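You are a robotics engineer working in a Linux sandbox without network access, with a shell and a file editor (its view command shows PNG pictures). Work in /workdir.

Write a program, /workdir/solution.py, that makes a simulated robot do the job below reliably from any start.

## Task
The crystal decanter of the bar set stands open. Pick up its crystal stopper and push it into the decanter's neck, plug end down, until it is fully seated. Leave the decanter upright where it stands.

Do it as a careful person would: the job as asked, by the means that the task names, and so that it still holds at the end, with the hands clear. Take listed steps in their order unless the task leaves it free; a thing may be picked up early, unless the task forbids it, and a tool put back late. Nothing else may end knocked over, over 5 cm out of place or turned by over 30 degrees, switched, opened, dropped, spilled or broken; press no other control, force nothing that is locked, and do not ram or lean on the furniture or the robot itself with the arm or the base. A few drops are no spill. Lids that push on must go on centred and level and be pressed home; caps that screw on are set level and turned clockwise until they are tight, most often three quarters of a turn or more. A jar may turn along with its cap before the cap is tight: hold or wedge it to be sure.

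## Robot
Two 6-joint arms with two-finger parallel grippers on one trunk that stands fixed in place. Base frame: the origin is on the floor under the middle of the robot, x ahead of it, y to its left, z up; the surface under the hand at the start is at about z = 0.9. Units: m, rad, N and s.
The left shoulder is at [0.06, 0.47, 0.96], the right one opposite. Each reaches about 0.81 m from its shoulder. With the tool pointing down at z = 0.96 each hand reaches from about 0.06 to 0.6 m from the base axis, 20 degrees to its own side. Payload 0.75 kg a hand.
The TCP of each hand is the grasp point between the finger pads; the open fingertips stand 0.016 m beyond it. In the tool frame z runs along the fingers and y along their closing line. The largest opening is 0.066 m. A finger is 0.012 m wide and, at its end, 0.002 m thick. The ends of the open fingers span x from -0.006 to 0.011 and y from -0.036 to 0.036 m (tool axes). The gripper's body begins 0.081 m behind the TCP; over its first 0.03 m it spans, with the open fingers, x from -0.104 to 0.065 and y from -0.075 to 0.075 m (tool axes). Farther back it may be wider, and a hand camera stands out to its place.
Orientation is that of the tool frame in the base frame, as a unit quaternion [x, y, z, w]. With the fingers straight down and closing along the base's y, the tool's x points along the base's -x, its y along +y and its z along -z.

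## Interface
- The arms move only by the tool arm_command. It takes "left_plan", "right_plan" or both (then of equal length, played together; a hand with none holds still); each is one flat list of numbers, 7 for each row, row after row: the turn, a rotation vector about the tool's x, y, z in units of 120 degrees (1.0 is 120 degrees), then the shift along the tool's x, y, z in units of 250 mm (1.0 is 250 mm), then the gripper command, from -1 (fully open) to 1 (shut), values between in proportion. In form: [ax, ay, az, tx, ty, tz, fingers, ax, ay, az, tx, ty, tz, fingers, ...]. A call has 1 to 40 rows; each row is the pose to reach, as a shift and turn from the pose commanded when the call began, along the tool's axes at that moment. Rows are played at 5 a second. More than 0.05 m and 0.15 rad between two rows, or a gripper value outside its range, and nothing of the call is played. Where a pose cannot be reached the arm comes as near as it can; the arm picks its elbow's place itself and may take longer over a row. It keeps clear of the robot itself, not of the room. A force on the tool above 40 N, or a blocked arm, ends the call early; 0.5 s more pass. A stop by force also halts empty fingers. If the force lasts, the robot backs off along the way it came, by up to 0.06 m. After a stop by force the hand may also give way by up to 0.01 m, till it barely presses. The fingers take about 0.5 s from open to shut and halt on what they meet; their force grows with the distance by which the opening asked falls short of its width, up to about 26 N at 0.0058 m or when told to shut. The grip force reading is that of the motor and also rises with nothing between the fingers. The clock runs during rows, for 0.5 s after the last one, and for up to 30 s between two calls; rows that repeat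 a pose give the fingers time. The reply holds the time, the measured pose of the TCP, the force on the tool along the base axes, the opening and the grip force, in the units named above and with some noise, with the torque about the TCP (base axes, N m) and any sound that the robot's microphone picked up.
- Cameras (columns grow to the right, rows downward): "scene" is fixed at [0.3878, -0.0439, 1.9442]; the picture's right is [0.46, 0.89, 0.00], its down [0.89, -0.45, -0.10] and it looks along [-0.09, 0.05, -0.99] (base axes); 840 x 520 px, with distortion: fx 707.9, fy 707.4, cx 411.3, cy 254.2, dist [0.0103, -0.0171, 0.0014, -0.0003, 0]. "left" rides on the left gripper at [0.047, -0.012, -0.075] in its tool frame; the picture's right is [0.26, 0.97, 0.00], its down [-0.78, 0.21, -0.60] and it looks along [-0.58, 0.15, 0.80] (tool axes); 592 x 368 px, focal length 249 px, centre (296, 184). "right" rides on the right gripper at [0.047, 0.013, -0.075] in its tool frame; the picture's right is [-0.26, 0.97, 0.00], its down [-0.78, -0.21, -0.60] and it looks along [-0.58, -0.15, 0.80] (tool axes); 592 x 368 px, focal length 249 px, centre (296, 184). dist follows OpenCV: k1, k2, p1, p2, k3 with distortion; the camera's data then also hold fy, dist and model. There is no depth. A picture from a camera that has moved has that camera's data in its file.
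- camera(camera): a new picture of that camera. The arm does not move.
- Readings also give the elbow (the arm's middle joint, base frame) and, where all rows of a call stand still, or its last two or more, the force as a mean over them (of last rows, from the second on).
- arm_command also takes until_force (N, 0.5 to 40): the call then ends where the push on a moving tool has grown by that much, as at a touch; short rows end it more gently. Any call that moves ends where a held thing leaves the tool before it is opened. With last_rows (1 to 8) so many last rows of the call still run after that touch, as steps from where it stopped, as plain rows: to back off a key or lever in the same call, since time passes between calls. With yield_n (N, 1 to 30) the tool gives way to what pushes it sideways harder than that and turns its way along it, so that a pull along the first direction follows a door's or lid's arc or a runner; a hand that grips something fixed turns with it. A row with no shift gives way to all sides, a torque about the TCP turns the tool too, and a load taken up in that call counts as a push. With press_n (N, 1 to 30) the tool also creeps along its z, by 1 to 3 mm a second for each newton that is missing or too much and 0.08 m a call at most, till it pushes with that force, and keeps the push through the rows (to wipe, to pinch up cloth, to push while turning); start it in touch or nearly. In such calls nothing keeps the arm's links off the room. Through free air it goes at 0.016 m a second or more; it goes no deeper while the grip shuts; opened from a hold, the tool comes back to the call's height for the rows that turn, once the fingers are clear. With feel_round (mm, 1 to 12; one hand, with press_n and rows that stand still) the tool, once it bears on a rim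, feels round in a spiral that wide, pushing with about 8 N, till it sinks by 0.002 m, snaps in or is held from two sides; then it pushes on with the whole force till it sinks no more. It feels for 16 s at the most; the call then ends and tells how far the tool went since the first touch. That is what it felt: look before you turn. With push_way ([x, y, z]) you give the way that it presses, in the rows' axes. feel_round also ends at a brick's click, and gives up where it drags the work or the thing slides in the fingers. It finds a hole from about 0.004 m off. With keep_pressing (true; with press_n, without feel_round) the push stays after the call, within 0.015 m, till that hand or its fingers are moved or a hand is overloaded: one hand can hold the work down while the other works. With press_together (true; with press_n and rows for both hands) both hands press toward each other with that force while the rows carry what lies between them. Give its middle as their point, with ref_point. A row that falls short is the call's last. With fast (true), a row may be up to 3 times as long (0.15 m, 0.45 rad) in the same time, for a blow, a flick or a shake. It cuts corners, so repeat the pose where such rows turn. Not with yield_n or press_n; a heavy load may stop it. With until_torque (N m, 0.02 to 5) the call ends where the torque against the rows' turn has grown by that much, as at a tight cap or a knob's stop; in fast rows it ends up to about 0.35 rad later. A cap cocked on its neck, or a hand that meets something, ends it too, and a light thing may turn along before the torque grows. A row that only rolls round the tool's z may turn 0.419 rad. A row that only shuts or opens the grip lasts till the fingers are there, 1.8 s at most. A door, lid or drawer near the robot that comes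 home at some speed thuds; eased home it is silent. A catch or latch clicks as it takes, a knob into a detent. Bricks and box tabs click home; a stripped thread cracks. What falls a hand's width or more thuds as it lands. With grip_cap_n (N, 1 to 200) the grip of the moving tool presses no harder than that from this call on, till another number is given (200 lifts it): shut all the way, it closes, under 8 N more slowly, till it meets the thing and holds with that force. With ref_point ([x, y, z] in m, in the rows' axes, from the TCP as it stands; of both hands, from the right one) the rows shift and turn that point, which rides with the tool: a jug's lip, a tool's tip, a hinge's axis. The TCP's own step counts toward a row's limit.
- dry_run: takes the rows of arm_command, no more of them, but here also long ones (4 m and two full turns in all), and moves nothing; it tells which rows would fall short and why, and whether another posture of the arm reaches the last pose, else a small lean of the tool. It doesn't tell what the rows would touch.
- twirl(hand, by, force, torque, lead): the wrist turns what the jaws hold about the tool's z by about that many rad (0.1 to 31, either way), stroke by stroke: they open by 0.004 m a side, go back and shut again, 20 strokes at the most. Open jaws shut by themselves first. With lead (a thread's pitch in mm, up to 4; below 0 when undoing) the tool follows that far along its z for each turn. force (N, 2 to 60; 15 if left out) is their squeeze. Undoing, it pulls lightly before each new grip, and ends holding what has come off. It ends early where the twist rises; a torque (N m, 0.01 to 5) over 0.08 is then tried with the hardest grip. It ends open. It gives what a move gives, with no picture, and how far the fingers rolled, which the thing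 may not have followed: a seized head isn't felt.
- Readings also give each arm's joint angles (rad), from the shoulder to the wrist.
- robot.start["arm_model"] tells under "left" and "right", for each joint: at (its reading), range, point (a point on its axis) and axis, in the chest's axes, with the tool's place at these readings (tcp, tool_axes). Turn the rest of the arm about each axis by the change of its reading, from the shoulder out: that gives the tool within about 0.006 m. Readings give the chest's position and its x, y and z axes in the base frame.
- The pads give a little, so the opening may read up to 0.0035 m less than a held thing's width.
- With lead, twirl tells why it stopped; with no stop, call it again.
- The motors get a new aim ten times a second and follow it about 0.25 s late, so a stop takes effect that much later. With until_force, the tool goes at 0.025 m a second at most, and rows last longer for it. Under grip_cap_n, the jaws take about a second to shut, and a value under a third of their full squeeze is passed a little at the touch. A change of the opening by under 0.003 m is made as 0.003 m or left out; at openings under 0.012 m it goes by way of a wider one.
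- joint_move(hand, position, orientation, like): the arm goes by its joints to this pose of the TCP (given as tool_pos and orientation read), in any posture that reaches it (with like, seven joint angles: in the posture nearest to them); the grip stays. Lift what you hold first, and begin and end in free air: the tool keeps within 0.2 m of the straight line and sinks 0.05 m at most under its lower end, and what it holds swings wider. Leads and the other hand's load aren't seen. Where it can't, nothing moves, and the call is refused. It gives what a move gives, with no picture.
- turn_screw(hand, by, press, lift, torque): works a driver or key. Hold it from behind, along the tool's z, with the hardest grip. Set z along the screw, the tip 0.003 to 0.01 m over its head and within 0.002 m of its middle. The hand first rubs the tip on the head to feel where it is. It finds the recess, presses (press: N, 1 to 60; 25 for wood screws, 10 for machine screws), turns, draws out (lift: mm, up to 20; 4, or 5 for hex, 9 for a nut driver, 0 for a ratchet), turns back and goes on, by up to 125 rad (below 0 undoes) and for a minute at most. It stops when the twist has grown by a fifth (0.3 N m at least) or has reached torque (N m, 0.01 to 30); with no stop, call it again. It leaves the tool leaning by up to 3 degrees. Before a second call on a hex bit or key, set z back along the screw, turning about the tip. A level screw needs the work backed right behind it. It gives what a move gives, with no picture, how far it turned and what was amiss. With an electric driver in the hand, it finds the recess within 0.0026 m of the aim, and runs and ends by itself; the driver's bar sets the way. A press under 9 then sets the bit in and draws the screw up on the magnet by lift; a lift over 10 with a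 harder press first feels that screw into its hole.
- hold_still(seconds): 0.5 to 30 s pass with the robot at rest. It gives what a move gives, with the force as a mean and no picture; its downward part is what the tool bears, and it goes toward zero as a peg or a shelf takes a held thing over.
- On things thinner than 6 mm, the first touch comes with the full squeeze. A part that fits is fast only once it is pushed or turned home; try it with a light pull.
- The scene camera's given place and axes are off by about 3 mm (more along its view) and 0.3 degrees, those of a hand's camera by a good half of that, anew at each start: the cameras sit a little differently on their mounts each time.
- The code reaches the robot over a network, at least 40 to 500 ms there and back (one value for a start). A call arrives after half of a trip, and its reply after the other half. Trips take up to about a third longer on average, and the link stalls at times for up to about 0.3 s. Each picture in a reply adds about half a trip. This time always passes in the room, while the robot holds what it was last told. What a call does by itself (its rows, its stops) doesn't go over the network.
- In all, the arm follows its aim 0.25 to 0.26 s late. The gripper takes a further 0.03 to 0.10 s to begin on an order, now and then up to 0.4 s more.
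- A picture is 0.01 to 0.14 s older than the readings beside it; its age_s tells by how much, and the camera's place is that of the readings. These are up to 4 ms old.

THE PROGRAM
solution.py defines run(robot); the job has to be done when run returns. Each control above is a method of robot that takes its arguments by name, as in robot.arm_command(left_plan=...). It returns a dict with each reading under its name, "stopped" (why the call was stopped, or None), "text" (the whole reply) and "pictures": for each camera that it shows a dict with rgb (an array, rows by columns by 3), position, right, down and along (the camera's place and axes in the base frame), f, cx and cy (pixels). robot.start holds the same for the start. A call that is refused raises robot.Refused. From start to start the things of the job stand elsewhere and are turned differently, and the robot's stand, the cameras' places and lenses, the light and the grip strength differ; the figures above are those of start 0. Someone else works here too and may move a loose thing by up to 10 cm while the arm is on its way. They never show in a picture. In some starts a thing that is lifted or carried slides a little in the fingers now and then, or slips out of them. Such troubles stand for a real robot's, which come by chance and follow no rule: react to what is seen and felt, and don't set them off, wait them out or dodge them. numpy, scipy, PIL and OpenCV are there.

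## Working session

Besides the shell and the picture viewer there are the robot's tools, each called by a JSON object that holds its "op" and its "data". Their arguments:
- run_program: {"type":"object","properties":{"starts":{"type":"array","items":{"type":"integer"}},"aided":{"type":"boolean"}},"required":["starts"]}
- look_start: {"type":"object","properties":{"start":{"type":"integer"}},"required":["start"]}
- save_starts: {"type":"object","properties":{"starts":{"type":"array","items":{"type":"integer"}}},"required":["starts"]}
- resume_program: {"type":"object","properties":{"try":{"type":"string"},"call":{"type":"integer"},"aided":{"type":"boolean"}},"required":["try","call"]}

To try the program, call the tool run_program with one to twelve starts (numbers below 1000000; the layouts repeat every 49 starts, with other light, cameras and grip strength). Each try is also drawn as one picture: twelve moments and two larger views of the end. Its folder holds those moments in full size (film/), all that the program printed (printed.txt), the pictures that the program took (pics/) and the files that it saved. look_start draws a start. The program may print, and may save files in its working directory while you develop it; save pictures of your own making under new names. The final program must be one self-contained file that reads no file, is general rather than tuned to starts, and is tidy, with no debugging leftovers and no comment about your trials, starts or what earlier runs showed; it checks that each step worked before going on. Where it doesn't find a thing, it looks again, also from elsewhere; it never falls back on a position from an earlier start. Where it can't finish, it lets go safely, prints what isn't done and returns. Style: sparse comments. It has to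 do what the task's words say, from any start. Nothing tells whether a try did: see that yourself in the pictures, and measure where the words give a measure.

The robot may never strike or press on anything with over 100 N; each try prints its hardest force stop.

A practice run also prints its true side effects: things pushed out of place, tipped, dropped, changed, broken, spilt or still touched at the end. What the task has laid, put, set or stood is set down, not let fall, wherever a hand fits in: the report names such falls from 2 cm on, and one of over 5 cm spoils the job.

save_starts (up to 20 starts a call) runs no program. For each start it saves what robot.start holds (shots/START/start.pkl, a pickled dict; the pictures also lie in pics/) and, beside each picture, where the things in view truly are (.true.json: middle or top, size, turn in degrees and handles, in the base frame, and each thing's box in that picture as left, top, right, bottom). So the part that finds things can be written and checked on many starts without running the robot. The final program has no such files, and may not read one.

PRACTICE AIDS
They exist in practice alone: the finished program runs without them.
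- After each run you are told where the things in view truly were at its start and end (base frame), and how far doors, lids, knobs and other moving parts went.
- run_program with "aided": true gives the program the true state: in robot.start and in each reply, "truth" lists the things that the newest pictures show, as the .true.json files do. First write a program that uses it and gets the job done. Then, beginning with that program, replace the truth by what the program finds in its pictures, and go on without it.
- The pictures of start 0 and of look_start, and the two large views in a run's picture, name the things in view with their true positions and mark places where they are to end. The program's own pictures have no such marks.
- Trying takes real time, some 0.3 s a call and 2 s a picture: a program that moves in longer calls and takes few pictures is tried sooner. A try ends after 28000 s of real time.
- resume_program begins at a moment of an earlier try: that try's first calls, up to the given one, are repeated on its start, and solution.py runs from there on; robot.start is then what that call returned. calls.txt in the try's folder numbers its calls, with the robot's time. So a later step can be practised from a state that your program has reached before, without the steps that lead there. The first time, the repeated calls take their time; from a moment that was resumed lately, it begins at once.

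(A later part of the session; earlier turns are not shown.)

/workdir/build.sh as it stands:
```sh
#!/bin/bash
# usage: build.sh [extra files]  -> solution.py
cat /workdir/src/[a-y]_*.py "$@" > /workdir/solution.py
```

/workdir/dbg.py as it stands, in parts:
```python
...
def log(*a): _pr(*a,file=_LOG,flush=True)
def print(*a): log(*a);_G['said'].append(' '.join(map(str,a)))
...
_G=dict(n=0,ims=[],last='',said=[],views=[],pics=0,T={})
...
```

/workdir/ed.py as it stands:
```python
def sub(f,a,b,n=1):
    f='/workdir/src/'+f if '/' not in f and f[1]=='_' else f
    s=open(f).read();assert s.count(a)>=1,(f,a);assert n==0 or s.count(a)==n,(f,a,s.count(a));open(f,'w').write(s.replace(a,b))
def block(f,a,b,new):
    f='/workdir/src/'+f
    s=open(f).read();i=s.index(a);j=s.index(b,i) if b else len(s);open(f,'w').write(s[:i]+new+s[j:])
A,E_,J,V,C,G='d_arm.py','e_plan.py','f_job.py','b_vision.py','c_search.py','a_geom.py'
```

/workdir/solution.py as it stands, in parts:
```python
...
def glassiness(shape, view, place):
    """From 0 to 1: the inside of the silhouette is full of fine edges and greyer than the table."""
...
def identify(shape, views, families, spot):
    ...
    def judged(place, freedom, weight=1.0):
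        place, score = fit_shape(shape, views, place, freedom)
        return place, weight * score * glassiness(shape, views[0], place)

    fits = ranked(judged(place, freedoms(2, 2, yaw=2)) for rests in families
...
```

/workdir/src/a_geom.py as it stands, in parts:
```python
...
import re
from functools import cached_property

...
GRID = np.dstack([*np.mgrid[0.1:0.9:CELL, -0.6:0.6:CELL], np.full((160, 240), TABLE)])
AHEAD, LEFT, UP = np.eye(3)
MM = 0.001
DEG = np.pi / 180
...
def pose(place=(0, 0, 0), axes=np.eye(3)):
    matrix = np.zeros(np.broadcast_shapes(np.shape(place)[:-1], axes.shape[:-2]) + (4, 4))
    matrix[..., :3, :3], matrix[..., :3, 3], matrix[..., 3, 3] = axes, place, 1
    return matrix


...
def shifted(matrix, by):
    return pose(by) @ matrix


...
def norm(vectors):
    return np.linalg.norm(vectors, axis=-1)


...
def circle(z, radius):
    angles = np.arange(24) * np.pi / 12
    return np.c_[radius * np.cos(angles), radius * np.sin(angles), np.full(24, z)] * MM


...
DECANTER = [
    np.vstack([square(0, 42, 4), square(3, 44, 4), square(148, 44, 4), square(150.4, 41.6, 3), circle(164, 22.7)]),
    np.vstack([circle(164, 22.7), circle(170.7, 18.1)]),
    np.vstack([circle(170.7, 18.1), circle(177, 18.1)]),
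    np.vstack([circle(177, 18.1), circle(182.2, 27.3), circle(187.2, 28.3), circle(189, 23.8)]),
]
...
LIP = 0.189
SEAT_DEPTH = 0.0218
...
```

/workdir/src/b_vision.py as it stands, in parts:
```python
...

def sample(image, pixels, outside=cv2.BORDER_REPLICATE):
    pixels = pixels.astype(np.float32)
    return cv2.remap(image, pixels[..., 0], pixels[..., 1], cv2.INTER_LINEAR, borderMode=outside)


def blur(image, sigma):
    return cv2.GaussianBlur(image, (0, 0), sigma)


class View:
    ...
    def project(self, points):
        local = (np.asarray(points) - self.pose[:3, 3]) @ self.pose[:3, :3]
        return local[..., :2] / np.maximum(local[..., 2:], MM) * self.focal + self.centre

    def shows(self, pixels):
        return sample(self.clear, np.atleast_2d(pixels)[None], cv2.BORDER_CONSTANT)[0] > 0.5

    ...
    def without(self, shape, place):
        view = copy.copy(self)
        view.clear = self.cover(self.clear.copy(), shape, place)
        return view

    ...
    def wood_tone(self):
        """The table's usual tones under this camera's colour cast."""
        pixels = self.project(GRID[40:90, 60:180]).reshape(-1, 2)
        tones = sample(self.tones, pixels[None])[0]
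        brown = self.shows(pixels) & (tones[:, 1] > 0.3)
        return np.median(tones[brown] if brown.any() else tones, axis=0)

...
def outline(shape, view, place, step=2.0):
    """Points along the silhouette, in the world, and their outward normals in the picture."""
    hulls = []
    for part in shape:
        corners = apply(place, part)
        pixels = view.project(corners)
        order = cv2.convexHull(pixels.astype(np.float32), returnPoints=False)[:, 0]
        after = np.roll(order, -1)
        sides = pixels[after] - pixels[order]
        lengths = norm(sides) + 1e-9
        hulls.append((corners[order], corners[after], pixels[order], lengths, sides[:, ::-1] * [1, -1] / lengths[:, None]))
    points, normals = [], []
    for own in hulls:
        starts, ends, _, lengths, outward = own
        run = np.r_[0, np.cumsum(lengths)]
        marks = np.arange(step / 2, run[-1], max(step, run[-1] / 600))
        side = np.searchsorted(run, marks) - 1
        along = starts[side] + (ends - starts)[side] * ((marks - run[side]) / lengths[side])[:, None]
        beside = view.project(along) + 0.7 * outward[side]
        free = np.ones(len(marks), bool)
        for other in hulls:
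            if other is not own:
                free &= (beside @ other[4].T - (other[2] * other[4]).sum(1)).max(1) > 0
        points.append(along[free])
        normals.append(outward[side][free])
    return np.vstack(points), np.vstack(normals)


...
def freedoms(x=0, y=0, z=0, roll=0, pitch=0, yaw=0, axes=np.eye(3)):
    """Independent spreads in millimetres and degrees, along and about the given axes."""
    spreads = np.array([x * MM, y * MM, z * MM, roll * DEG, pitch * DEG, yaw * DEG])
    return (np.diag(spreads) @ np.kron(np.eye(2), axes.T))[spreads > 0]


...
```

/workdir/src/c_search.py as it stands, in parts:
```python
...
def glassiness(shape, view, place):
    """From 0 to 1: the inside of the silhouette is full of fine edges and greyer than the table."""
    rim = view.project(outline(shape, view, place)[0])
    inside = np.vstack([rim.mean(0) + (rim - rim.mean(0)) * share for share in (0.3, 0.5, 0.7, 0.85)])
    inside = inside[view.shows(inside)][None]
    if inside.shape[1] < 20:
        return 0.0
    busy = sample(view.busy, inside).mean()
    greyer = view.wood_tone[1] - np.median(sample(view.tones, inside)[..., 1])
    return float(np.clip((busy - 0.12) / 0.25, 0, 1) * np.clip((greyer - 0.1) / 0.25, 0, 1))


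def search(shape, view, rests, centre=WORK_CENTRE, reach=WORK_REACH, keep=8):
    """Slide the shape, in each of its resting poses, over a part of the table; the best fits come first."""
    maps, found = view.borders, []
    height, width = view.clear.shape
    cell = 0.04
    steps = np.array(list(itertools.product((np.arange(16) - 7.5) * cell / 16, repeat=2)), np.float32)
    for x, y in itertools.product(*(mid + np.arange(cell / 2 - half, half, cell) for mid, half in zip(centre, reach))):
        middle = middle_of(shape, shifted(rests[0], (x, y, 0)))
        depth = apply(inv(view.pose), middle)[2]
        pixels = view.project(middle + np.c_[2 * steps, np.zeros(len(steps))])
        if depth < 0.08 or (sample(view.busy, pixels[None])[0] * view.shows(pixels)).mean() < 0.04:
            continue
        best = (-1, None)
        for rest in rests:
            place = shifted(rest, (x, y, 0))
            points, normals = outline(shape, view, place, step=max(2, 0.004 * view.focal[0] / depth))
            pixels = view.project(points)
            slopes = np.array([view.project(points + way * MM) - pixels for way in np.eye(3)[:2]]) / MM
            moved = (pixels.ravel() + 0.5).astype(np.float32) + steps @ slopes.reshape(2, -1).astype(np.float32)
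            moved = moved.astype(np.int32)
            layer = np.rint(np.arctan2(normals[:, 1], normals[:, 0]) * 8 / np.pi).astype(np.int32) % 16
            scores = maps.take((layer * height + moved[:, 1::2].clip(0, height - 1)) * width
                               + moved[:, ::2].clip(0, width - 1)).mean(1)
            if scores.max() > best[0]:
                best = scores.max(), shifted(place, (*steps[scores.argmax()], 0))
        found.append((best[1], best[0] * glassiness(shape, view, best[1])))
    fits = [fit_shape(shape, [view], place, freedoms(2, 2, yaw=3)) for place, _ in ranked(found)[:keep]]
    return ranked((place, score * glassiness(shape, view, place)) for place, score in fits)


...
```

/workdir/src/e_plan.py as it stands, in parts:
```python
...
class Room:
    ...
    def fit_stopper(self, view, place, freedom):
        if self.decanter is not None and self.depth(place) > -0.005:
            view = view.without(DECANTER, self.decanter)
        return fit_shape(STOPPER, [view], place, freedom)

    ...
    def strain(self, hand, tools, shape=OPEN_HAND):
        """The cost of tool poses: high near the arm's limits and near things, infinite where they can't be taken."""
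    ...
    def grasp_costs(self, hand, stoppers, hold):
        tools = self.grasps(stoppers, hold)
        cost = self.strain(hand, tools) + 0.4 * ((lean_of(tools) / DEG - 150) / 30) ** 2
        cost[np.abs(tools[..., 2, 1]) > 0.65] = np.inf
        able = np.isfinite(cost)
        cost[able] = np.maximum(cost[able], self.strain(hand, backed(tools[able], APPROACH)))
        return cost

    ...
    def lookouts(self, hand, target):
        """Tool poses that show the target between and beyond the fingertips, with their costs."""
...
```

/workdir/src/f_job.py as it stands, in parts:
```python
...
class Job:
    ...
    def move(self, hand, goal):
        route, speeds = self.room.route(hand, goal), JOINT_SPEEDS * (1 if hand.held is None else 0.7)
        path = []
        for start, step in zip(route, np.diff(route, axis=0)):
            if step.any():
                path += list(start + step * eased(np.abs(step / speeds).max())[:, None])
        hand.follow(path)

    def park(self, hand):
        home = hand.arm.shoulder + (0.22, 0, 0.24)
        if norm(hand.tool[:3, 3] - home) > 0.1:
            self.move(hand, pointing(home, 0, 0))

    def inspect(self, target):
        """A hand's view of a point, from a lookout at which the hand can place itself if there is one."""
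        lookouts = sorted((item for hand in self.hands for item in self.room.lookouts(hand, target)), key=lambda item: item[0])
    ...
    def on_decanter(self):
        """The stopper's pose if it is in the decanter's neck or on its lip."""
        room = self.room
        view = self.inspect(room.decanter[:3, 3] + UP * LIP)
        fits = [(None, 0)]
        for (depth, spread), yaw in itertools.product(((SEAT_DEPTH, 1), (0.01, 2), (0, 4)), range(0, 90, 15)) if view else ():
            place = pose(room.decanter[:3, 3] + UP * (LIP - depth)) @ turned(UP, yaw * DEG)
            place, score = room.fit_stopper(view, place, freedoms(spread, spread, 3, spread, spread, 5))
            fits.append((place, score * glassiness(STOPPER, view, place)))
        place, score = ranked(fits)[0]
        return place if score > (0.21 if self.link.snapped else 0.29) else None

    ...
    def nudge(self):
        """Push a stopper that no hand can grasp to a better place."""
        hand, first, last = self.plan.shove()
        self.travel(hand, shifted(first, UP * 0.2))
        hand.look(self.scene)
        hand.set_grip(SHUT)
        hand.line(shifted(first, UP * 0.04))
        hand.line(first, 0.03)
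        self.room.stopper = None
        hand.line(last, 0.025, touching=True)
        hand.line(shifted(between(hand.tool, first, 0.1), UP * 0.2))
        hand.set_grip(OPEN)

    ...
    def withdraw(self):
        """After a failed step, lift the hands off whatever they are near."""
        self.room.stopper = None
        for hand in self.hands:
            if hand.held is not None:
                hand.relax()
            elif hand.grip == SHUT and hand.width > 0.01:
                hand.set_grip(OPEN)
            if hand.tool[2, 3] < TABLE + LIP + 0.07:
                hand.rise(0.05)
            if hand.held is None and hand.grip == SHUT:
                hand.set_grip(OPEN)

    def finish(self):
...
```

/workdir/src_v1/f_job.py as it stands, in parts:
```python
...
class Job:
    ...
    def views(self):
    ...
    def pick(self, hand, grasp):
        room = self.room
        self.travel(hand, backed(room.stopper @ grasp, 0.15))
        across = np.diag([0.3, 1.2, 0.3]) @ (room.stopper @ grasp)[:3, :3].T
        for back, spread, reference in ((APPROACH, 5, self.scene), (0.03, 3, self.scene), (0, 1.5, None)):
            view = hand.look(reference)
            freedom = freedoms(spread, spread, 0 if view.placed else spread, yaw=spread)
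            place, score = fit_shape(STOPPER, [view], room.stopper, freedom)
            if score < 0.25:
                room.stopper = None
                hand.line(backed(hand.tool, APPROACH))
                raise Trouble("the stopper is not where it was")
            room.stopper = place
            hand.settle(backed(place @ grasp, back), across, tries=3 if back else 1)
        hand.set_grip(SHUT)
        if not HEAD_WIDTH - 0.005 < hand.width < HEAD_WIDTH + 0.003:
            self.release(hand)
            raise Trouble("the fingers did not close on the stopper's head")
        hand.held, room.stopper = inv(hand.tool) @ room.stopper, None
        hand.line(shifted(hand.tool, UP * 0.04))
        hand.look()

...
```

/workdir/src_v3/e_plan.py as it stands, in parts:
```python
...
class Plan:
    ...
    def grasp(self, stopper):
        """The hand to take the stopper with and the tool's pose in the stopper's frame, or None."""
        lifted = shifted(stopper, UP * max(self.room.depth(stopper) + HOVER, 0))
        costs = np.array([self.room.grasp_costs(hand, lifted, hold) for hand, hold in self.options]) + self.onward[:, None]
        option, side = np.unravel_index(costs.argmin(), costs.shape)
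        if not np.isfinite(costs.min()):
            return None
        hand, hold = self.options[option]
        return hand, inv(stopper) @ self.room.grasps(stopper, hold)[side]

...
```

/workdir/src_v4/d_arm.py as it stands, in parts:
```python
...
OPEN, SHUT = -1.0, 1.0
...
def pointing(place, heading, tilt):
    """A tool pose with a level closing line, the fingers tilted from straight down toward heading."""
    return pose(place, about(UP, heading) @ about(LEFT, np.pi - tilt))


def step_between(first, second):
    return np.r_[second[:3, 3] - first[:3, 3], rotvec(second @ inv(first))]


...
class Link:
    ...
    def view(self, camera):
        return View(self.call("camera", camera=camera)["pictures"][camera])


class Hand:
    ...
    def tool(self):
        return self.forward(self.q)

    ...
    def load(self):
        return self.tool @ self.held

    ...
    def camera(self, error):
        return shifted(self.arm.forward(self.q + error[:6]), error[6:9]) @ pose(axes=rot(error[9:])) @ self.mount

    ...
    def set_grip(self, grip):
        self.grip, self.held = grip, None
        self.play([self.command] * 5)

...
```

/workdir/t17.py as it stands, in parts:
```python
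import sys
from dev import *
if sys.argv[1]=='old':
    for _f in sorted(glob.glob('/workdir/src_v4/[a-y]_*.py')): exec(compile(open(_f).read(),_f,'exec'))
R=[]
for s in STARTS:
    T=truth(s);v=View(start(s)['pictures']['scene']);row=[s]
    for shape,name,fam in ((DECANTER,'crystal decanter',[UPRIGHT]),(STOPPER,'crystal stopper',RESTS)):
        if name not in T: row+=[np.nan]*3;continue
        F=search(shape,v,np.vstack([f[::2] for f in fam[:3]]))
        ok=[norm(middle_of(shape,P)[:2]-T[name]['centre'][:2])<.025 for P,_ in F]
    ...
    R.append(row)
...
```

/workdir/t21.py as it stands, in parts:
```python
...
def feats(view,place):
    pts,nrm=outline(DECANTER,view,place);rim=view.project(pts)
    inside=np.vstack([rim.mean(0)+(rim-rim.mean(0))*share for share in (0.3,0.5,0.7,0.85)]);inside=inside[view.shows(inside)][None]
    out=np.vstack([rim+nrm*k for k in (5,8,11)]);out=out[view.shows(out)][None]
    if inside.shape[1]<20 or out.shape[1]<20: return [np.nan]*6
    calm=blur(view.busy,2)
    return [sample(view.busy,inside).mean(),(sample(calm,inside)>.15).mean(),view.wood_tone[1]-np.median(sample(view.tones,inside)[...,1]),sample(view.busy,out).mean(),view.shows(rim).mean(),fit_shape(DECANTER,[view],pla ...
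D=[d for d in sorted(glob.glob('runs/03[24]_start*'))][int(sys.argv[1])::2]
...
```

```bash
cd /workdir && python - <<'E'
from ed import *
sub(C,'''def search(shape''','''def openness(shape, view, place):
    """The share of plain wood in the ground round the shape."""
    ring = view.project(np.vstack([circle(0, 75), circle(0, 95)]) + place[:3, 3])
    ring = ring[view.without(shape, place).shows(ring)][None]
    return float(sample(view.wood * (blur(view.busy, 2) < 0.1), ring).mean()) if ring.size else 0.0


def search(shape''')
sub(C,"np.clip((greyer - 0.1) / 0.25, 0, 1)","np.clip(greyer / 0.22, 0, 1)")
s=open('t21.py').read()
s=s.replace("(sample(calm,inside)>.15).mean()","openness(DECANTER,view,place)")
open('t21.py','w').write(s)
E
(OMP_NUM_THREADS=1 timeout 570 python t21.py 0 > o0.txt 2>&1 & OMP_NUM_THREADS=1 timeout 570 python t21.py 1 > o1.txt 2>&1; wait); cat o0.txt o1.txt; python - <<'E'
import numpy as np
np.set_printoptions(precision=2,suppress=True,linewidth=200)
R=np.vstack([np.load('feat0.npy'),np.load('feat1.npy')]);f=R[R[:,1]>15];t=R[(R[:,1]<=8)&(R[:,9]>.5)]
print('s d score x y | busy open grey out seen edge | scene same')
print(f[np.argsort(-f[:,2])][:10]);g=f[:,2]*np.clip(f[:,6]/.5,0,1);print(f[np.argsort(-np.nan_to_num(g))][:6]);print(t[np.argsort(t[:,6])][:5]);print(np.nanpercentile(t,[0,5,50,95,100],axis=0))
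E
```

```text
s d score x y | busy open grey out seen edge | scene same
[[ 57.   357.39   0.26   0.65  -0.26   0.62   0.     0.78   0.33   1.     0.26    nan    nan    nan    nan    nan    nan]
 [ 58.   428.62   0.26   0.67  -0.32   0.69   0.3    0.39   0.42   1.     0.26    nan    nan    nan    nan    nan    nan]
 [ 57.   355.     0.25   0.65  -0.26   0.62   0.     0.78   0.35   1.     0.25    nan    nan    nan    nan    nan    nan]
 [ 45.   419.42   0.24   0.68   0.05   0.73   0.     0.83   0.59   1.     0.26   0.47   0.47   0.67   0.17   1.     0.23]
 [ 44.   274.47   0.24   0.7   -0.08   0.32   0.09   0.66   0.23   0.46   0.3     nan    nan    nan    nan    nan    nan]
 [ 59.   668.21   0.24   0.71   0.51   0.54   0.05   1.     0.58   1.     0.24    nan    nan    nan    nan    nan    nan]
 [ 46.   440.48   0.24   0.73  -0.07   0.57   0.14   0.65   0.53   1.     0.24    nan    nan    nan    nan    nan    nan]
 [ 44.   354.42   0.23   0.74   0.05   0.49   0.16   0.52   0.43   0.83   0.23    nan    nan    nan    nan    nan    nan]
 [ 44.   332.7    0.23   0.67   0.11   0.64   0.     0.91   0.38   0.47   0.25    nan    nan    nan    nan    nan    nan]
 [ 56.   330.08   0.23   0.64   0.15   0.53   0.04   0.25   0.52   1.     0.26   0.38   0.49   0.38   0.09   1.     0.2 ]]
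[[ 44.   304.04   0.19   0.72  -0.03   0.52   0.56   0.49   0.23   0.87   0.19    nan    nan    nan    nan    nan    nan]
 [  7.    21.83   0.19   0.4   -0.07   0.89   0.82   0.52   0.26   0.85   0.3    0.52   0.8    0.7    0.17   1.     0.09]
 [  7.    21.83   0.19   0.4   -0.07   0.89   0.81   0.53   0.26   0.85   0.3    0.52   0.8    0.7    0.17   1.     0.09]
 [  7.    21.87   0.19   0.4   -0.07   0.89   0.81   0.53   0.26   0.85   0.3    0.52   0.8    0.7    0.17   1.     0.09]
 [ 44.   303.93   0.19   0.72  -0.03   0.52   0.56   0.49   0.23   0.87   0.19    nan    nan    nan    nan    nan    nan]
 [ 59.   515.64   0.21   0.62   0.38   0.48   0.46   0.9    0.45   1.     0.2    0.2    0.61  -0.2    0.06   0.41   0.21]]
[[58.    0.43  0.31  0.4   0.01  0.87  0.34  0.27  0.29  0.82  0.34  0.55  0.9   0.7   0.12  1.    0.28]
 [58.    0.4   0.31  0.4   0.01  0.87  0.34  0.27  0.29  0.82  0.34  0.55  0.9   0.7   0.12  1.    0.28]
 [58.    0.38  0.31  0.4   0.01  0.87  0.34  0.27  0.29  0.82  0.34  0.55  0.9   0.7   0.12  1.    0.28]
 [58.    0.4   0.31  0.4   0.01  0.87  0.34  0.27  0.29  0.82  0.34  0.55  0.9   0.7   0.12  1.    0.28]
 [58.    0.38  0.31  0.4   0.01  0.87  0.34  0.27  0.29  0.82  0.34  0.55  0.9   0.7   0.12  1.    0.28]]
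[[ 7.    0.38  0.16  0.28 -0.2   0.47  0.34  0.19  0.04  0.55  0.21  0.31  0.84  0.57  0.    1.    0.11]
 [33.    0.94  0.27  0.31 -0.17  0.53  0.52  0.27  0.08  0.59  0.27  0.38  0.85  0.63  0.    1.    0.26]
 [51.    4.2   0.31  0.43 -0.06  0.81  0.88  0.5   0.18  0.89  0.31  0.54  0.97  0.71  0.01  1.    0.31]
 [60.    7.22  0.35  0.51  0.05  0.93  0.98  0.8   0.35  1.    0.36  0.66  1.    0.81  0.12  1.    0.38]
 [61.    7.98  0.35  0.51  0.05  0.95  1.    0.88  0.49  1.    0.38  0.79  1.    0.87  0.21  1.    0.41]]
```

```bash
cd /workdir && python - <<'E'
from ed import *
sub(C,'''        return place, weight * score * glassiness(shape, views[0], place)
''','''        if shape is DECANTER:
            weight = min(1.0, max(openness(shape, view, place) for view in views) / 0.7)
        return place, weight * score * glassiness(shape, views[0], place)
''')
E
(OMP_NUM_THREADS=1 timeout 570 python t17.py new > o1.txt; cat o1.txt); awk 'length>120{print FILENAME":"FNR": "$0}' src/*.py; ./build.sh; python -m pyflakes solution.py 2>&1 | head; python - <<'E'
import re
s=open('/workdir/solution.py').read()
for n in set(re.findall(r'def (\w+)',s))|set(re.findall(r'\b[A-Z_]{3,}\b',s)):
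    if len(re.findall(r'\b'+n+r'\b',s))<2: print('unused',n)
E
```

```text
new
[[24.    2.    0.3   0.34  0.    0.4   0.22]
 [25.    0.    0.3   0.17  9.    0.    0.39]
 [33.    2.    0.21  0.25  0.    0.44  0.27]
 [74.    0.    0.34  0.19  9.    0.    0.43]]
[[ 0.    0.    0.21  0.1   0.    0.    0.19]
 [ 2.75  0.    0.25  0.13  0.    0.38  0.2 ]
 [27.5   0.    0.33  0.19  0.    0.43  0.24]
 [59.25  0.    0.37  0.28  0.    0.48  0.34]
 [79.    2.    0.45  0.34  9.    0.5   0.43]]
src/b_vision.py:103:         hulls.append((corners[order], corners[after], pixels[order], lengths, sides[:, ::-1] * [1, -1] / lengths[:, None]))
src/d_arm.py:255:         slopes = np.array([step_between(view.pose, self.camera(self.error + nudge)) for nudge in np.eye(12) * 1e-4]) / 1e-4
src/e_plan.py:117:         """Joint angles to pass on the way to a tool pose: clear of things, short, and with a load well over the table."""
src/e_plan.py:180:         cost = self.strain(hand, tools) + distance + 0.005 * np.abs(tilt - 30) + 0.5 * norm(tools[:, :3, 3] - hand.tool[:3, 3])
src/e_plan.py:226:         return np.array([self.room.grasp_costs(hand, lifted, hold) for hand, hold in self.options]) + self.onward[:, None]
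src/f_job.py:44:         lookouts = sorted((item for hand in self.hands for item in self.room.lookouts(hand, target)), key=lambda item: item[0])
src/f_job.py:82:         for (depth, spread), yaw in itertools.product(((SEAT_DEPTH, 1), (0.01, 2), (0, 4)), range(0, 90, 15)) if view else ():
src/f_job.py:120:             place, score = room.fit_stopper(view, room.stopper, freedoms(spread, spread, 0 if view.placed else spread, yaw=spread))
python3.13: No module named pyflakes
unused INTER_CUBIC
unused TM_CCOEFF_NORMED
unused INTER_LINEAR
unused MORPH_GRADIENT
```

```bash
cd /workdir && cat > x10.py <<'E'
from ed import *
sub(V,'''        hulls.append((corners[order], corners[after], pixels[order], lengths, sides[:, ::-1] * [1, -1] / lengths[:, None]))
''','''        outward = sides[:, ::-1] * [1, -1] / lengths[:, None]
        hulls.append(Hull(corners[order], corners[after], lengths, outward, (pixels[order] * outward).sum(1)))
''')
sub(V,"starts, ends, _, lengths, outward = own","starts, ends, lengths, outward, _ = own")
sub(V,"(beside @ other[4].T - (other[2] * other[4]).sum(1)).max(1) > 0","(beside @ other.outward.T - other.offsets).max(1) > 0")
sub(V,"def sample(",'''Hull = namedtuple("Hull", "starts ends lengths outward offsets")


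def sample(''')
sub(V,"self.project(GRID[40:90, 60:180]).reshape(-1, 2)","self.project(MID_TABLE)")
sub(G,"from functools","from collections import namedtuple\nfrom functools")
sub(G,"AHEAD, LEFT, UP =","MID_TABLE = GRID[40:90, 60:180].reshape(-1, 3)\nAHEAD, LEFT, UP =")
sub(A,'''        slopes = np.array([step_between(view.pose, self.camera(self.error + nudge)) for nudge in np.eye(12) * 1e-4]) / 1e-4
''','''        slopes = np.array([step_between(view.pose, self.camera(self.error + 1e-4 * way)) / 1e-4 for way in np.eye(12)])
''')
sub(E_,"Joint angles to pass on the way to a tool pose: clear of things, short, and with a load well over the table.","Joint angles to pass on the way to a tool pose: clear of things, short, and with a load over bare table.")
sub(E_,'''        cost = self.strain(hand, tools) + distance + 0.005 * np.abs(tilt - 30) + 0.5 * norm(tools[:, :3, 3] - hand.tool[:3, 3])
''','''        way = norm(tools[:, :3, 3] - hand.tool[:3, 3])
        cost = self.strain(hand, tools) + distance + 0.005 * np.abs(tilt - 30) + 0.5 * way
''')
sub(E_,'''        return np.array([self.room.grasp_costs(hand, lifted, hold) for hand, hold in self.options]) + self.onward[:, None]
''','''        costs = np.array([self.room.grasp_costs(hand, lifted, hold) for hand, hold in self.options])
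        return costs + self.onward[:, None]
''')
sub(J,'''        lookouts = sorted((item for hand in self.hands for item in self.room.lookouts(hand, target)), key=lambda item: item[0])
''','''        lookouts = [item for hand in self.hands for item in self.room.lookouts(hand, target)]
        lookouts.sort(key=lambda item: item[0])
''')
block(J,"        fits = [(None, 0)]\n","            place = pose(room.decanter[:3, 3] + UP * (LIP - depth))",'''        if view is None:
            return None
        fits = []
        for (depth, spread), yaw in itertools.product(((SEAT_DEPTH, 1), (0.01, 2), (0, 4)), range(0, 90, 15)):
''')
sub(J,'''            place, score = room.fit_stopper(view, room.stopper, freedoms(spread, spread, 0 if view.placed else spread, yaw=spread))
''','''            freedom = freedoms(spread, spread, 0 if view.placed else spread, yaw=spread)
            place, score = room.fit_stopper(view, room.stopper, freedom)
''')
sub(J,'''            self.move(hand, pointing(home, 0, 0))
''','''            self.move(hand, pointing(home, 0, 0))
        if hand.grip == SHUT and hand.held is None:
            hand.set_grip(OPEN)
''')
sub(J,'''            if hand.held is None and hand.grip == SHUT:
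                hand.set_grip(OPEN)
''','')
sub(J,'''UP * 0.2))
        hand.set_grip(OPEN)
''','''UP * 0.2))
''')
E
python x10.py; awk 'length>120{print FILENAME":"FNR": "$0}' src/*.py; cat src/f_job.py | sed -n 1,130p
```

```text
# ---------------------------------------------------------------- the job

SWEEP = [(0.42, 0.1), (0.42, -0.1), (0.5, 0.25), (0.35, -0.22), (0.55, 0.0), (0.3, 0.2), (0.45, 0.4), (0.45, -0.35)]
ENTERED = 0.006
PROBES = [0, 0, *(about(UP, np.arange(0, 900, 144)[:5] * DEG) @ AHEAD * 0.003)]
MOST_STEPS, MOST_TROUBLES, MOST_SEARCHES = 70, 14, 4
JOINT_SPEEDS = np.array([0.35, 0.35, 0.45, 0.7, 0.7, 0.7])


class Job:
    def __init__(self, robot):
        self.link, self.room = Link(robot), Room()
        self.hands = [Hand(self.link, name) for name in ("left", "right")]
        self.first_scene = self.scene = self.plan = self.taken_from = None
        self.near_mouth, self.vain_searches = False, 0

    @property
    def holder(self):
        return next((hand for hand in self.hands if hand.held is not None), None)

    def travel(self, hand, goal):
        for other in self.hands:
            if other is not hand:
                self.park(other)
        self.move(hand, goal)

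    def move(self, hand, goal):
        route, speeds = self.room.route(hand, goal), JOINT_SPEEDS * (1 if hand.held is None else 0.7)
        path = []
        for start, step in zip(route, np.diff(route, axis=0)):
            if step.any():
                path += list(start + step * eased(np.abs(step / speeds).max())[:, None])
        hand.follow(path)

    def park(self, hand):
        home = hand.arm.shoulder + (0.22, 0, 0.24)
        if norm(hand.tool[:3, 3] - home) > 0.1:
            self.move(hand, pointing(home, 0, 0))
        if hand.grip == SHUT and hand.held is None:
            hand.set_grip(OPEN)

    def inspect(self, target):
        """A hand's view of a point, from a lookout at which the hand can place itself if there is one."""
        lookouts = [item for hand in self.hands for item in self.room.lookouts(hand, target)]
        lookouts.sort(key=lambda item: item[0])
        skipped = 5 * self.vain_searches
        for count, (_, hand, tool) in enumerate((lookouts[skipped:] + lookouts[:skipped])[:16:3]):
            self.travel(hand, tool)
            view = hand.look(self.scene)
            if view.placed or hand.calibrated and count:
                return view
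        return None

    def leads(self, shape, families):
        """Points at which the shape may be, each with the view that suggests it."""
        if shape is STOPPER:
            yield from ((spot, self.scene) for spot in newcomers(self.scene, self.first_scene)[:4])
        rests = np.vstack([family[::2] for family in families[:3]])
        for view in itertools.chain([self.scene], (self.inspect(np.array([*spot, TABLE + 0.05])) for spot in SWEEP)):
            for place, score in search(shape, view, rests)[:3] if view else ():
                if score > 0.15:
                    yield middle_of(shape, place), view

    def locate(self, shape, families):
        """The shape's pose, once a hand's view bears it out."""
        tried = []
        for spot, view in self.leads(shape, families):
            repeats = sum(norm(spot - other) < 0.03 for other in tried)
            if lookup(self.room.inland, spot) > 0 and repeats < (1 if view is self.scene else 2):
                tried.append(spot)
                closer = self.inspect(spot)
                place, score = identify(shape, [closer, view], families, spot) if closer else (None, 0)
                if score > 0.24:
                    return place
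        self.vain_searches += 1
        raise Trouble(f"the {'stopper' if shape is STOPPER else 'decanter'} can't be found")

    def on_decanter(self):
        """The stopper's pose if it is in the decanter's neck or on its lip."""
        room = self.room
        view = self.inspect(room.decanter[:3, 3] + UP * LIP)
        if view is None:
            return None
        fits = []
        for (depth, spread), yaw in itertools.product(((SEAT_DEPTH, 1), (0.01, 2), (0, 4)), range(0, 90, 15)):
            place = pose(room.decanter[:3, 3] + UP * (LIP - depth)) @ turned(UP, yaw * DEG)
            place, score = room.fit_stopper(view, place, freedoms(spread, spread, 3, spread, spread, 5))
            fits.append((place, score * glassiness(STOPPER, view, place)))
        place, score = ranked(fits)[0]
        return place if score > (0.21 if self.link.snapped else 0.29) else None

    def survey(self):
        """Find the decanter and the stopper afresh."""
        room = self.room
        for hand in self.hands:
            self.park(hand)
        self.scene = self.link.view("scene")
        self.first_scene = self.first_scene or self.scene
        room.decanter = room.stopper = None
        room.decanter = self.locate(DECANTER, [UPRIGHT])
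        if self.near_mouth:
            room.stopper = self.on_decanter()
        if room.stopper is None:
            room.stopper = self.locate(STOPPER, RESTS)
        room.chart(self.scene)
        self.vain_searches = 0

    def watch(self):
        """Notice if someone has moved the decanter."""
        room = self.room
        if room.decanter is not None and uncovered(DECANTER, room.decanter, self.link.view("scene"), self.scene) > 0.1:
            room.decanter = None
            raise Trouble("the decanter has been moved")

    def pick(self, hand, grasp):
        room = self.room
        firsts = np.array([backed(room.stopper @ grasp, back) for back in (0.15, 0.12, 0.09, APPROACH)])
        self.travel(hand, firsts[np.isfinite(room.strain(hand, firsts)).argmax()])
        self.watch()
        across = np.diag([0.3, 1.2, 0.3]) @ (room.stopper @ grasp)[:3, :3].T
        for back, spread, reference in ((APPROACH, 5, self.scene), (0.03, 3, self.scene), (0, 1.5, None)):
            view = hand.look(reference)
            freedom = freedoms(spread, spread, 0 if view.placed else spread, yaw=spread)
            place, score = room.fit_stopper(view, room.stopper, freedom)
            if score < 0.22:
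                raise Trouble("the stopper is not where it was")
            room.stopper = place
            hand.settle(backed(place @ grasp, back), across, tries=3 if back else 1)
```

```bash
cd /workdir && python - <<'E'
from ed import *
sub(J,"np.arange(0, 900, 144)[:5] * DEG","np.arange(5) * 144 * DEG")
E
cat > dbg3.py <<'E'


_pick,_insert,_unc=Job.pick,Job.insert,uncovered
def _mode(self):
    return _G.setdefault('mode',int(abs(self.room.decanter[0,3])*1e5)%4)
def _fp(self,hand,grasp):
    m=_mode(self)
    if m<2 and not _G.get('forced'):
        _G['forced']=1;a=self.room.decanter[1,3]*1e4
        self.room.stopper=shifted(self.room.stopper,np.array([np.cos(a),abs(np.sin(a)),0])*(0.022,0.06)[m]);_G['said'].append('FORCED%d'%m)
    return _pick(self,hand,grasp)
def _fi(self,hand):
    if _mode(self)==3 and not _G.get('forced'):
        _G['forced']=1;a=self.room.decanter[1,3]*1e4
        self.room.decanter=shifted(self.room.decanter,np.array([np.cos(a),np.sin(a),0])*0.018);_G['said'].append('FORCED3')
    return _insert(self,hand)
def uncovered(*a):
    j=_G['job'];u=_unc(*a);log('  uncovered %.3f'%u)
    if _mode(j)==2 and j.holder and not _G.get('forced'):
        _G['forced']=1;_G['said'].append('FORCED2');return 1
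    return u
Job.pick,Job.insert=_fp,_fi
E
./build.sh dbg.py dbg3.py
```

```text
(no output)
```

{"op": "run_program", "data": {"starts": [62,63,64,65,66,67,68,69,70,71], "aided": true}}

```text
start 62: the program ran to its end; ended at 133 s after 68 calls; force stops 0; side effects: none; picture: runs/035_start62/film.png
truly, at the start (base frame, m): crystal decanter middle [0.456, -0.017, 0.994], turned -88.0 degrees; crystal stopper middle [0.43, 0.15, 0.932], turned -90.0 degrees; sticky notes middle [0.585, 0.355, 0.905], turned -108.0 degrees; stoneware mug middle [0.682, 0.243, 0.955], turned -90.0 degrees
truly, at the end (base frame, m): crystal decanter middle [0.456, -0.017, 0.994], turned -88.0 degrees
truly, parts that move: tablet lid turns from 0 (shut) to 126 (open) degrees: 126.5 at the start, 126.5 to 126.5 on the way, 126.5 at the end
sur; picL; FORCED3; insL; v; v; v; v; v; v; v; preL; on_; The stopper is seated. | ([0.456, -0.017, 1.099], 0)

start 63: the program ran to its end; ended at 157 s after 76 calls; force stops 0; side effects: none; picture: runs/035_start63/film.png
truly, at the start (base frame, m): crystal decanter middle [0.383, -0.056, 0.994], turned -67.0 degrees; crystal stopper middle [0.38, 0.1, 0.932], turned -90.0 degrees; felt buffing block middle [0.575, 0.415, 0.916], turned -15.0 degrees; sticky notes middle [0.535, 0.305, 0.905], turned -108.0 degrees; granite tooling slab middle [0.605, 0.625, 0.92], turned -90.0 degrees
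truly, at the end (base frame, m): crystal decanter middle [0.383, -0.056, 0.994], turned -67.0 degrees; felt buffing block middle [0.575, 0.415, 0.916], turned -15.0 degrees; sticky notes middle [0.535, 0.305, 0.905], turned -108.0 degrees; crystal stopper middle [0.383, -0.056, 1.099], turned -60.0 degrees
truly, parts that move: tablet lid turns from 0 (shut) to 126 (open) degrees: 126.5 at the start, 126.5 to 126.5 on the way, 126.5 at the end
sur; picL; FORCED2; Trouble: the decanter has been moved.; setL; sur; picL; insL; v; preL; on_; The stopper is seated. | ([0.383, -0.056, 1.099], 0)

start 64: the program ran to its end; ended at 111 s after 52 calls; force stops 0; side effects: none; picture: runs/035_start64/film.png
truly, at the start (base frame, m): crystal decanter middle [0.344, -0.033, 0.994], turned 69.0 degrees; crystal stopper middle [0.43, 0.1, 0.932], turned -90.0 degrees
truly, at the end (base frame, m): crystal decanter middle [0.344, -0.033, 0.994], turned 69.0 degrees; crystal stopper middle [0.344, -0.033, 1.099], turned -60.0 degrees
truly, parts that move: tablet lid turns from 0 (shut) to 126 (open) degrees: 126.5 at the start, 126.5 to 126.5 on the way, 126.5 at the end
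sur; FORCED0; picL; Trouble: the stopper is not where it was.; sur; picL; insL; v; preL; on_; The stopper is seated. | ([0.344, -0.033, 1.099], 0)

start 65: the program ran to its end; ended at 211 s after 123 calls; force stops 0; side effects: none; picture: runs/035_start65/film.png
truly, at the start (base frame, m): crystal decanter middle [0.458, -0.137, 0.994], turned 8.0 degrees; sticky notes middle [0.585, 0.355, 0.905], turned -108.0 degrees; felt buffing block middle [0.625, 0.465, 0.916], turned -15.0 degrees; crystal stopper middle [0.43, 0.15, 0.932], turned -90.0 degrees
truly, at the end (base frame, m): crystal decanter middle [0.458, -0.137, 0.994], turned 8.0 degrees; crystal stopper middle [0.458, -0.137, 1.099], turned -141.0 degrees; sticky notes middle [0.585, 0.355, 0.905], turned -108.0 degrees
truly, parts that move: tablet lid turns from 0 (shut) to 126 (open) degrees: 126.5 at the start, 126.5 to 126.5 on the way, 126.5 at the end
sur; picL; FORCED2; Trouble: the decanter has been moved.; setL; sur; picL; setL; picR; insR; v; v; v; v; v; v; v; preR; on_; The stopper is seated. | ([0.458, -0.137, 1.099], 0)

start 66: the program ran to its end; ended at 595 s after 296 calls; force stops 11, the hardest at 40 N; side effects: none; picture: runs/035_start66/film.png
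truly, at the start (base frame, m): crystal decanter middle [0.317, 0.031, 0.994], turned -128.0 degrees; crystal stopper middle [0.38, 0.15, 0.932], turned -90.0 degrees; cut glass tumbler middle [0.628, -0.274, 0.958], turned -69.0 degrees
truly, at the end (base frame, m): crystal decanter middle [0.317, 0.031, 0.994], turned -128.0 degrees; sticky notes middle [0.535, 0.355, 0.905], turned -108.0 degrees; felt buffing block middle [0.575, 0.465, 0.916], turned -15.0 degrees
truly, parts that move: tablet lid turns from 0 (shut) to 126 (open) degrees: 126.5 at the start, 126.5 to 126.5 on the way, 126.5 at the end; escape key slides from 0 (shut) to 2 (open) mm: -0 at the start, -0 to -0 on the way, -0 at the end; dim key slides from 0 (shut) to 2 (open) mm: -0 at the start, -0 to -0 on the way, -0 at the end; bright key slides from 0 (shut) to 2 (open) mm: -0 at the start, -0 to -0 on the way, -0 at the end; find key slides from 0 (shut) to 2 (open) mm: -0 at the start, -0 to -0 on the way, -0 at the end; one key slides from 0 (shut) to 2 (open) mm: -0 at the start, -0 to -0 on the way, -0 at the end
; Trouble: the stopper slipped out of the fingers.; sur; picL; Trouble: the left arm did not get there (stopped in row 4 (left hand): the force on the tool passed its limit at 40 N (the readings are from after the stop); the commanded pose is now the measured one).; sur; picL; Trouble: the left arm did not get there (stopped in row 3 (left hand): the force on the tool passed its limit at 40 N (the readings are from after the stop); the commanded pose is now the measured one).; sur; picL; Trouble: the left arm did not get there (stopped in row 3 (left hand): the force on the tool passed its limit at 40 N (the readings are from after the stop); the commanded pose is now the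 measured one).; sur; picL; Trouble: the left arm did not get there (stopped in row 4 (left hand): the force on the tool passed its limit at 40 N (the readings are from after the stop); the commanded pose is now the measured one).; sur; picL; Trouble: the left arm did not get there (stopped in row 4 (left hand): the force on the tool passed its limit at 40 N (the readings are from after the stop); the commanded pose is now the measured one).; sur; picL; Trouble: the left arm did not get there (stopped in row 4 (left hand): the force on the tool passed its limit at 40 N (the readings are from after the stop); the commanded pose is now the measured one).; sur; picL; Trouble: the left arm did not get there (stopped in row 5 (left hand): the force on the tool passed its limit at 40 N (the readings are from after the stop); the commanded pose is now the measured one).; sur; picL; Trouble: the left arm did not get there (stopped in row 4 (left hand): the force on the tool passed its limit at 40 N (the readings are from after the stop); the commanded pose is now the measured one).; sur; picL; Trouble: the left arm did not get there (stopped in row 4 (left hand): the force on the tool passed its limit at 40 N (the readings are from after the stop); the commanded pose is now the measured one).; sur; picL; Trouble: the left arm did not get there (stopped in row 2 (left hand): the force on the tool passed its limit at 40 N (the readings are from after the stop); the commanded pose is now the measured one).; sur; picL; Trouble: the left arm did not get there (stopped in row 4 (left hand): the force on the tool passed its limit at 40 N (the readings are from after the stop); the commanded pose is now the measured one).; Not done: the stopper is not seated in the decanter. | ([0.466,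 0.111, 0.924], 65)

start 67: the program ran to its end; ended at 126 s after 56 calls; force stops 0; side effects: none; picture: runs/035_start67/film.png
truly, at the start (base frame, m): crystal decanter middle [0.39, -0.028, 0.994], turned -159.0 degrees; crystal stopper middle [0.43, 0.2, 0.932], turned -90.0 degrees
truly, at the end (base frame, m): crystal decanter middle [0.39, -0.028, 0.994], turned -159.0 degrees
truly, parts that move: tablet lid turns from 0 (shut) to 126 (open) degrees: 126.5 at the start, 126.5 to 126.5 on the way, 126.5 at the end
sur; FORCED0; picL; Trouble: the stopper is not where it was.; sur; picL; insL; v; preL; on_; The stopper is seated. | ([0.39, -0.028, 1.099], 0)

start 68: the program ran to its end; ended at 161 s after 81 calls; force stops 0; side effects: none; picture: runs/035_start68/film.png
truly, at the start (base frame, m): crystal decanter middle [0.377, -0.092, 0.994], turned -83.0 degrees; crystal stopper middle [0.43, 0.2, 0.932], turned -90.0 degrees; sticky notes middle [0.585, 0.405, 0.905], turned -108.0 degrees; felt buffing block middle [0.625, 0.515, 0.916], turned -15.0 degrees
truly, at the end (base frame, m): crystal decanter middle [0.377, -0.092, 0.994], turned -83.0 degrees; crystal stopper middle [0.377, -0.092, 1.099], turned -60.0 degrees; sticky notes middle [0.585, 0.405, 0.905], turned -108.0 degrees
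truly, parts that move: tablet lid turns from 0 (shut) to 126 (open) degrees: 126.5 at the start, 126.5 to 126.5 on the way, 126.5 at the end
sur; picL; FORCED2; Trouble: the decanter has been moved.; setL; sur; picL; insL; v; preL; on_; The stopper is seated. | ([0.377, -0.092, 1.099], 0)

start 69: the program ran to its end; ended at 285 s after 136 calls; force stops 0; side effects: none; picture: runs/035_start69/film.png
truly, at the start (base frame, m): crystal decanter middle [0.312, -0.052, 0.994], turned -100.0 degrees; felt buffing block middle [0.575, 0.415, 0.916], turned -15.0 degrees; sticky notes middle [0.535, 0.305, 0.905], turned -108.0 degrees; granite tooling slab middle [0.605, 0.625, 0.92], turned -90.0 degrees; cut glass tumbler middle [0.628, -0.324, 0.958], turned -69.0 degrees; crystal stopper middle [0.38, 0.1, 0.932], turned -90.0 degrees; leather coaster middle [0.631, -0.325, 0.911], turned -90.0 degrees
truly, at the end (base frame, m): crystal decanter middle [0.312, -0.052, 0.994], turned -100.0 degrees; felt buffing block middle [0.575, 0.415, 0.916], turned -15.0 degrees; sticky notes middle [0.535, 0.305, 0.905], turned -108.0 degrees; crystal stopper middle [0.312, -0.052, 1.099], turned -64.0 degrees
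truly, parts that move: tablet lid turns from 0 (shut) to 126 (open) degrees: 126.5 at the start, 126.5 to 126.5 on the way, 126.5 at the end
sur; picL; FORCED3; insL; v; v; v; v; v; v; v; v; v; v; v; v; v; v; Trouble: the plug did not find the mouth.; setL; sur; on_; picL; insL; v; preL; on_; The stopper is seated. | ([0.312, -0.052, 1.099], 0)

start 70: the program ran to its end; ended at 259 s after 121 calls; force stops 0; side effects: none; picture: runs/035_start70/film.png
truly, at the start (base frame, m): crystal decanter middle [0.446, -0.105, 0.994], turned 105.0 degrees; crystal stopper middle [0.38, 0.2, 0.932], turned -90.0 degrees; sticky notes middle [0.535, 0.405, 0.905], turned -108.0 degrees; felt buffing block middle [0.575, 0.515, 0.916], turned -15.0 degrees; stoneware mug middle [0.632, 0.293, 0.955], turned -90.0 degrees
truly, at the end (base frame, m): crystal decanter middle [0.446, -0.105, 0.994], turned 105.0 degrees; sticky notes middle [0.535, 0.405, 0.905], turned -108.0 degrees; crystal stopper middle [0.446, -0.105, 1.099], turned -141.0 degrees; felt buffing block middle [0.575, 0.515, 0.916], turned -15.0 degrees
truly, parts that move: tablet lid turns from 0 (shut) to 126 (open) degrees: 126.5 at the start, 126.5 to 126.5 on the way, 126.5 at the end
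sur; FORCED1; picL; Trouble: the stopper is not where it was.; sur; picL; setL; picR; insR; v; v; v; v; v; v; v; v; v; v; v; v; v; preR; on_; The stopper is seated. | ([0.446, -0.105, 1.099], 0)

start 71: the program ran to its end; ended at 176 s after 90 calls; force stops 0; side effects: none; picture: runs/035_start71/film.png
truly, at the start (base frame, m): crystal decanter middle [0.372, -0.121, 0.994], turned -169.0 degrees; crystal stopper middle [0.43, 0.15, 0.932], turned -90.0 degrees; sticky notes middle [0.585, 0.355, 0.905], turned -108.0 degrees; felt buffing block middle [0.625, 0.465, 0.916], turned -15.0 degrees
truly, at the end (base frame, m): crystal decanter middle [0.372, -0.121, 0.994], turned -169.0 degrees; crystal stopper middle [0.372, -0.121, 1.099], turned -130.0 degrees; sticky notes middle [0.585, 0.355, 0.905], turned -108.0 degrees
truly, parts that move: tablet lid turns from 0 (shut) to 126 (open) degrees: 126.5 at the start, 126.5 to 126.5 on the way, 126.5 at the end
sur; FORCED0; picL; Trouble: the stopper is not where it was.; sur; picL; setL; picR; insR; v; preR; on_; The stopper is seated. | ([0.372, -0.121, 1.099], 0)
```

```bash
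cd /workdir && grep -v -e search runs/035_start66/log.txt | cut -c1-200 | sed -n '/slipped/,$p' | head -75 | tail -62
```

```text
== pick t 105.1 call 49 left (array([ 0. ,  0. , 48.7]), 140)
  uncovered 0.003
  look left placed [-0.1 -0.2  0.3 -0.3 -0.1  0.1]
  fit pick S 0.37 [412.8 107.6 911.5] d [ 0.3 -0.5  0.   0.   0.   0.1]
   tile 11 pic 21
  settle 1 [ 1.9  0.5 -0.6  0.   0.2  0.3]
  look left placed [ 0.3 -0.2  0.1 -0.  -0.1 -0. ]
  fit pick S 0.37 [412.9 107.7 911.5] d [ 0.2  0.1  0.   0.  -0.   0.3]
   tile 12 pic 22
  settle 1 [ 0.1 -0.8 -0.5  0.   0.   0.3]
  look left - [0. 0. 0. 0. 0. 0.]
  fit pick S 0.35 [413.3 107.7 912.1] d [ 0.4  0.   0.6  0.   0.  -0.2]
   tile 13 pic 23
  settle 1 [ 0.5  0.4  1.5 -0.  -0.2  0. ]
    TRUE sto [0.409, 0.136, 0.955] y-84.0 t65 dec [0.317, 0.031, 0.994] y-128.0 t0
  look left - [0. 0. 0. 0. 0. 0.] held 0.41 d [-0.2  0.1  0. ] [-0.1 -0.3 -0.2] at [411.  107.9 942. ]
   tile 14 pic 24
  uncovered 0.003
== insert t 127.3 call 61 left
    call 62 t 130.9 [0.4104, 0.1513, 1.0762] [-5.6, 4.5, -6.6] 0.0 heard: thud | stopped in row 8 (left hand): the held thing left the tool; the commanded pose is now the measured one
Trouble: the stopper slipped out of the fingers.
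    call 63 t 132.5 [0.411, 0.1513, 1.0852] [-15.2, 9.5, -9.6] 0.0 
    call 64 t 134.0 [0.411, 0.1521, 1.1009] [-14.9, 11.5, -11.2] 0.0 
    call 65 t 135.9 [0.4118, 0.152, 1.1261] [-15.4, 11.9, -12.2] 0.0 
    TRUE sto [0.466, 0.111, 0.924] y-36.0 t65 dec [0.317, 0.031, 0.994] y-128.0 t0
  uncovered 0.003
== survey t 135.9 call 66
    TRUE dec [0.317, 0.031, 0.994] y-128.0 t0
    TRUE sto [0.466, 0.111, 0.924] y-36.0 t65 dec [0.317, 0.031, 0.994] y-128.0 t0
  look left placed [ 0.7  0.8 -0.   0.1 -0.1  0.2]
  identify D [ 317.3   32.  1004. ] ['0.29'] [ 317.6   32.1 1004. ] 0
   tile 15 pic 28
  look left placed [-0.  -0.1 -0.2  0.   0.1  0. ]
  identify S [470.4 116.1 930. ] ['0.19', '0.18', '0.39', '0.27', '0.28'] [475.3 124.6 931. ] 66
   tile 16 pic 29
== pick t 154.7 call 73 left (array([ 0. ,  0. , 48.7]), 140)
  uncovered 0.002
  look left placed [ 0.6 -0.2 -0.1 -0.1  0.   0.1]
  fit pick S 0.40 [449.5  87.5 911.5] d [-0.1 -0.6  0.   0.   0.  -0.5]
   tile 17 pic 31
  settle 1 [-0.2 -0.8  0.9  0.1  0.1  0.2]
  look left placed [ 0.2 -0.2  0.4 -0.1  0.1  0.1]
  fit pick S 0.41 [449.7  87.5 911.5] d [ 0.1 -0.1  0.  -0.   0.  -0. ]
   tile 18 pic 32
    call 81 t 172.1 [0.4836, 0.1359, 0.959] [9.9, -5.7, 3.7] 0.0659 stopped in row 4 (left hand): the force on the tool passed its limit at 40 N (the readings are from after the stop); the commanded p
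Trouble: the left arm did not get there (stopped in row 4 (left hand): the force on the tool passed its limit at 40 N (the readings are from after the stop); the commanded pose is now the measured one
    call 82 t 173.6 [0.4851, 0.1354, 0.9704] [-24.2, 15.0, -6.9] 0.0659 
    call 83 t 175.1 [0.4829, 0.1364, 0.9744] [-15.2, 9.8, -7.1] 0.0659 
    call 84 t 177.2 [0.484, 0.135, 1.016] [-26.8, 16.6, -10.4] 0.0659 
  uncovered 0.003
== survey t 177.2 call 85
    TRUE dec [0.317, 0.031, 0.994] y-128.0 t0
    TRUE sto [0.466, 0.111, 0.924] y-36.0 t65 dec [0.317, 0.031, 0.994] y-128.0 t0
  look left placed [ 0.2  0.9  0.5  0.1 -0.1  0.1]
  identify D [ 317.3   32.  1004. ] ['0.30'] [ 317.6   32.2 1004. ] 0
   tile 19 pic 35
  look left placed [-0.5 -0.6 -0.7  0.1  0.1 -0.1]
  identify S [470.4 116.1 930. ] ['0.19', '0.18', '0.39', '0.27', '0.27'] [475.4 124.6 931. ] 66
   tile 20 pic 36
== pick t 193.4 call 91 left (array([ 0. , -0. , 48.7]), 140)
  uncovered 0.002
  look left placed [ 0.7 -0.5 -0.2 -0.1 -0.1  0.2]
```

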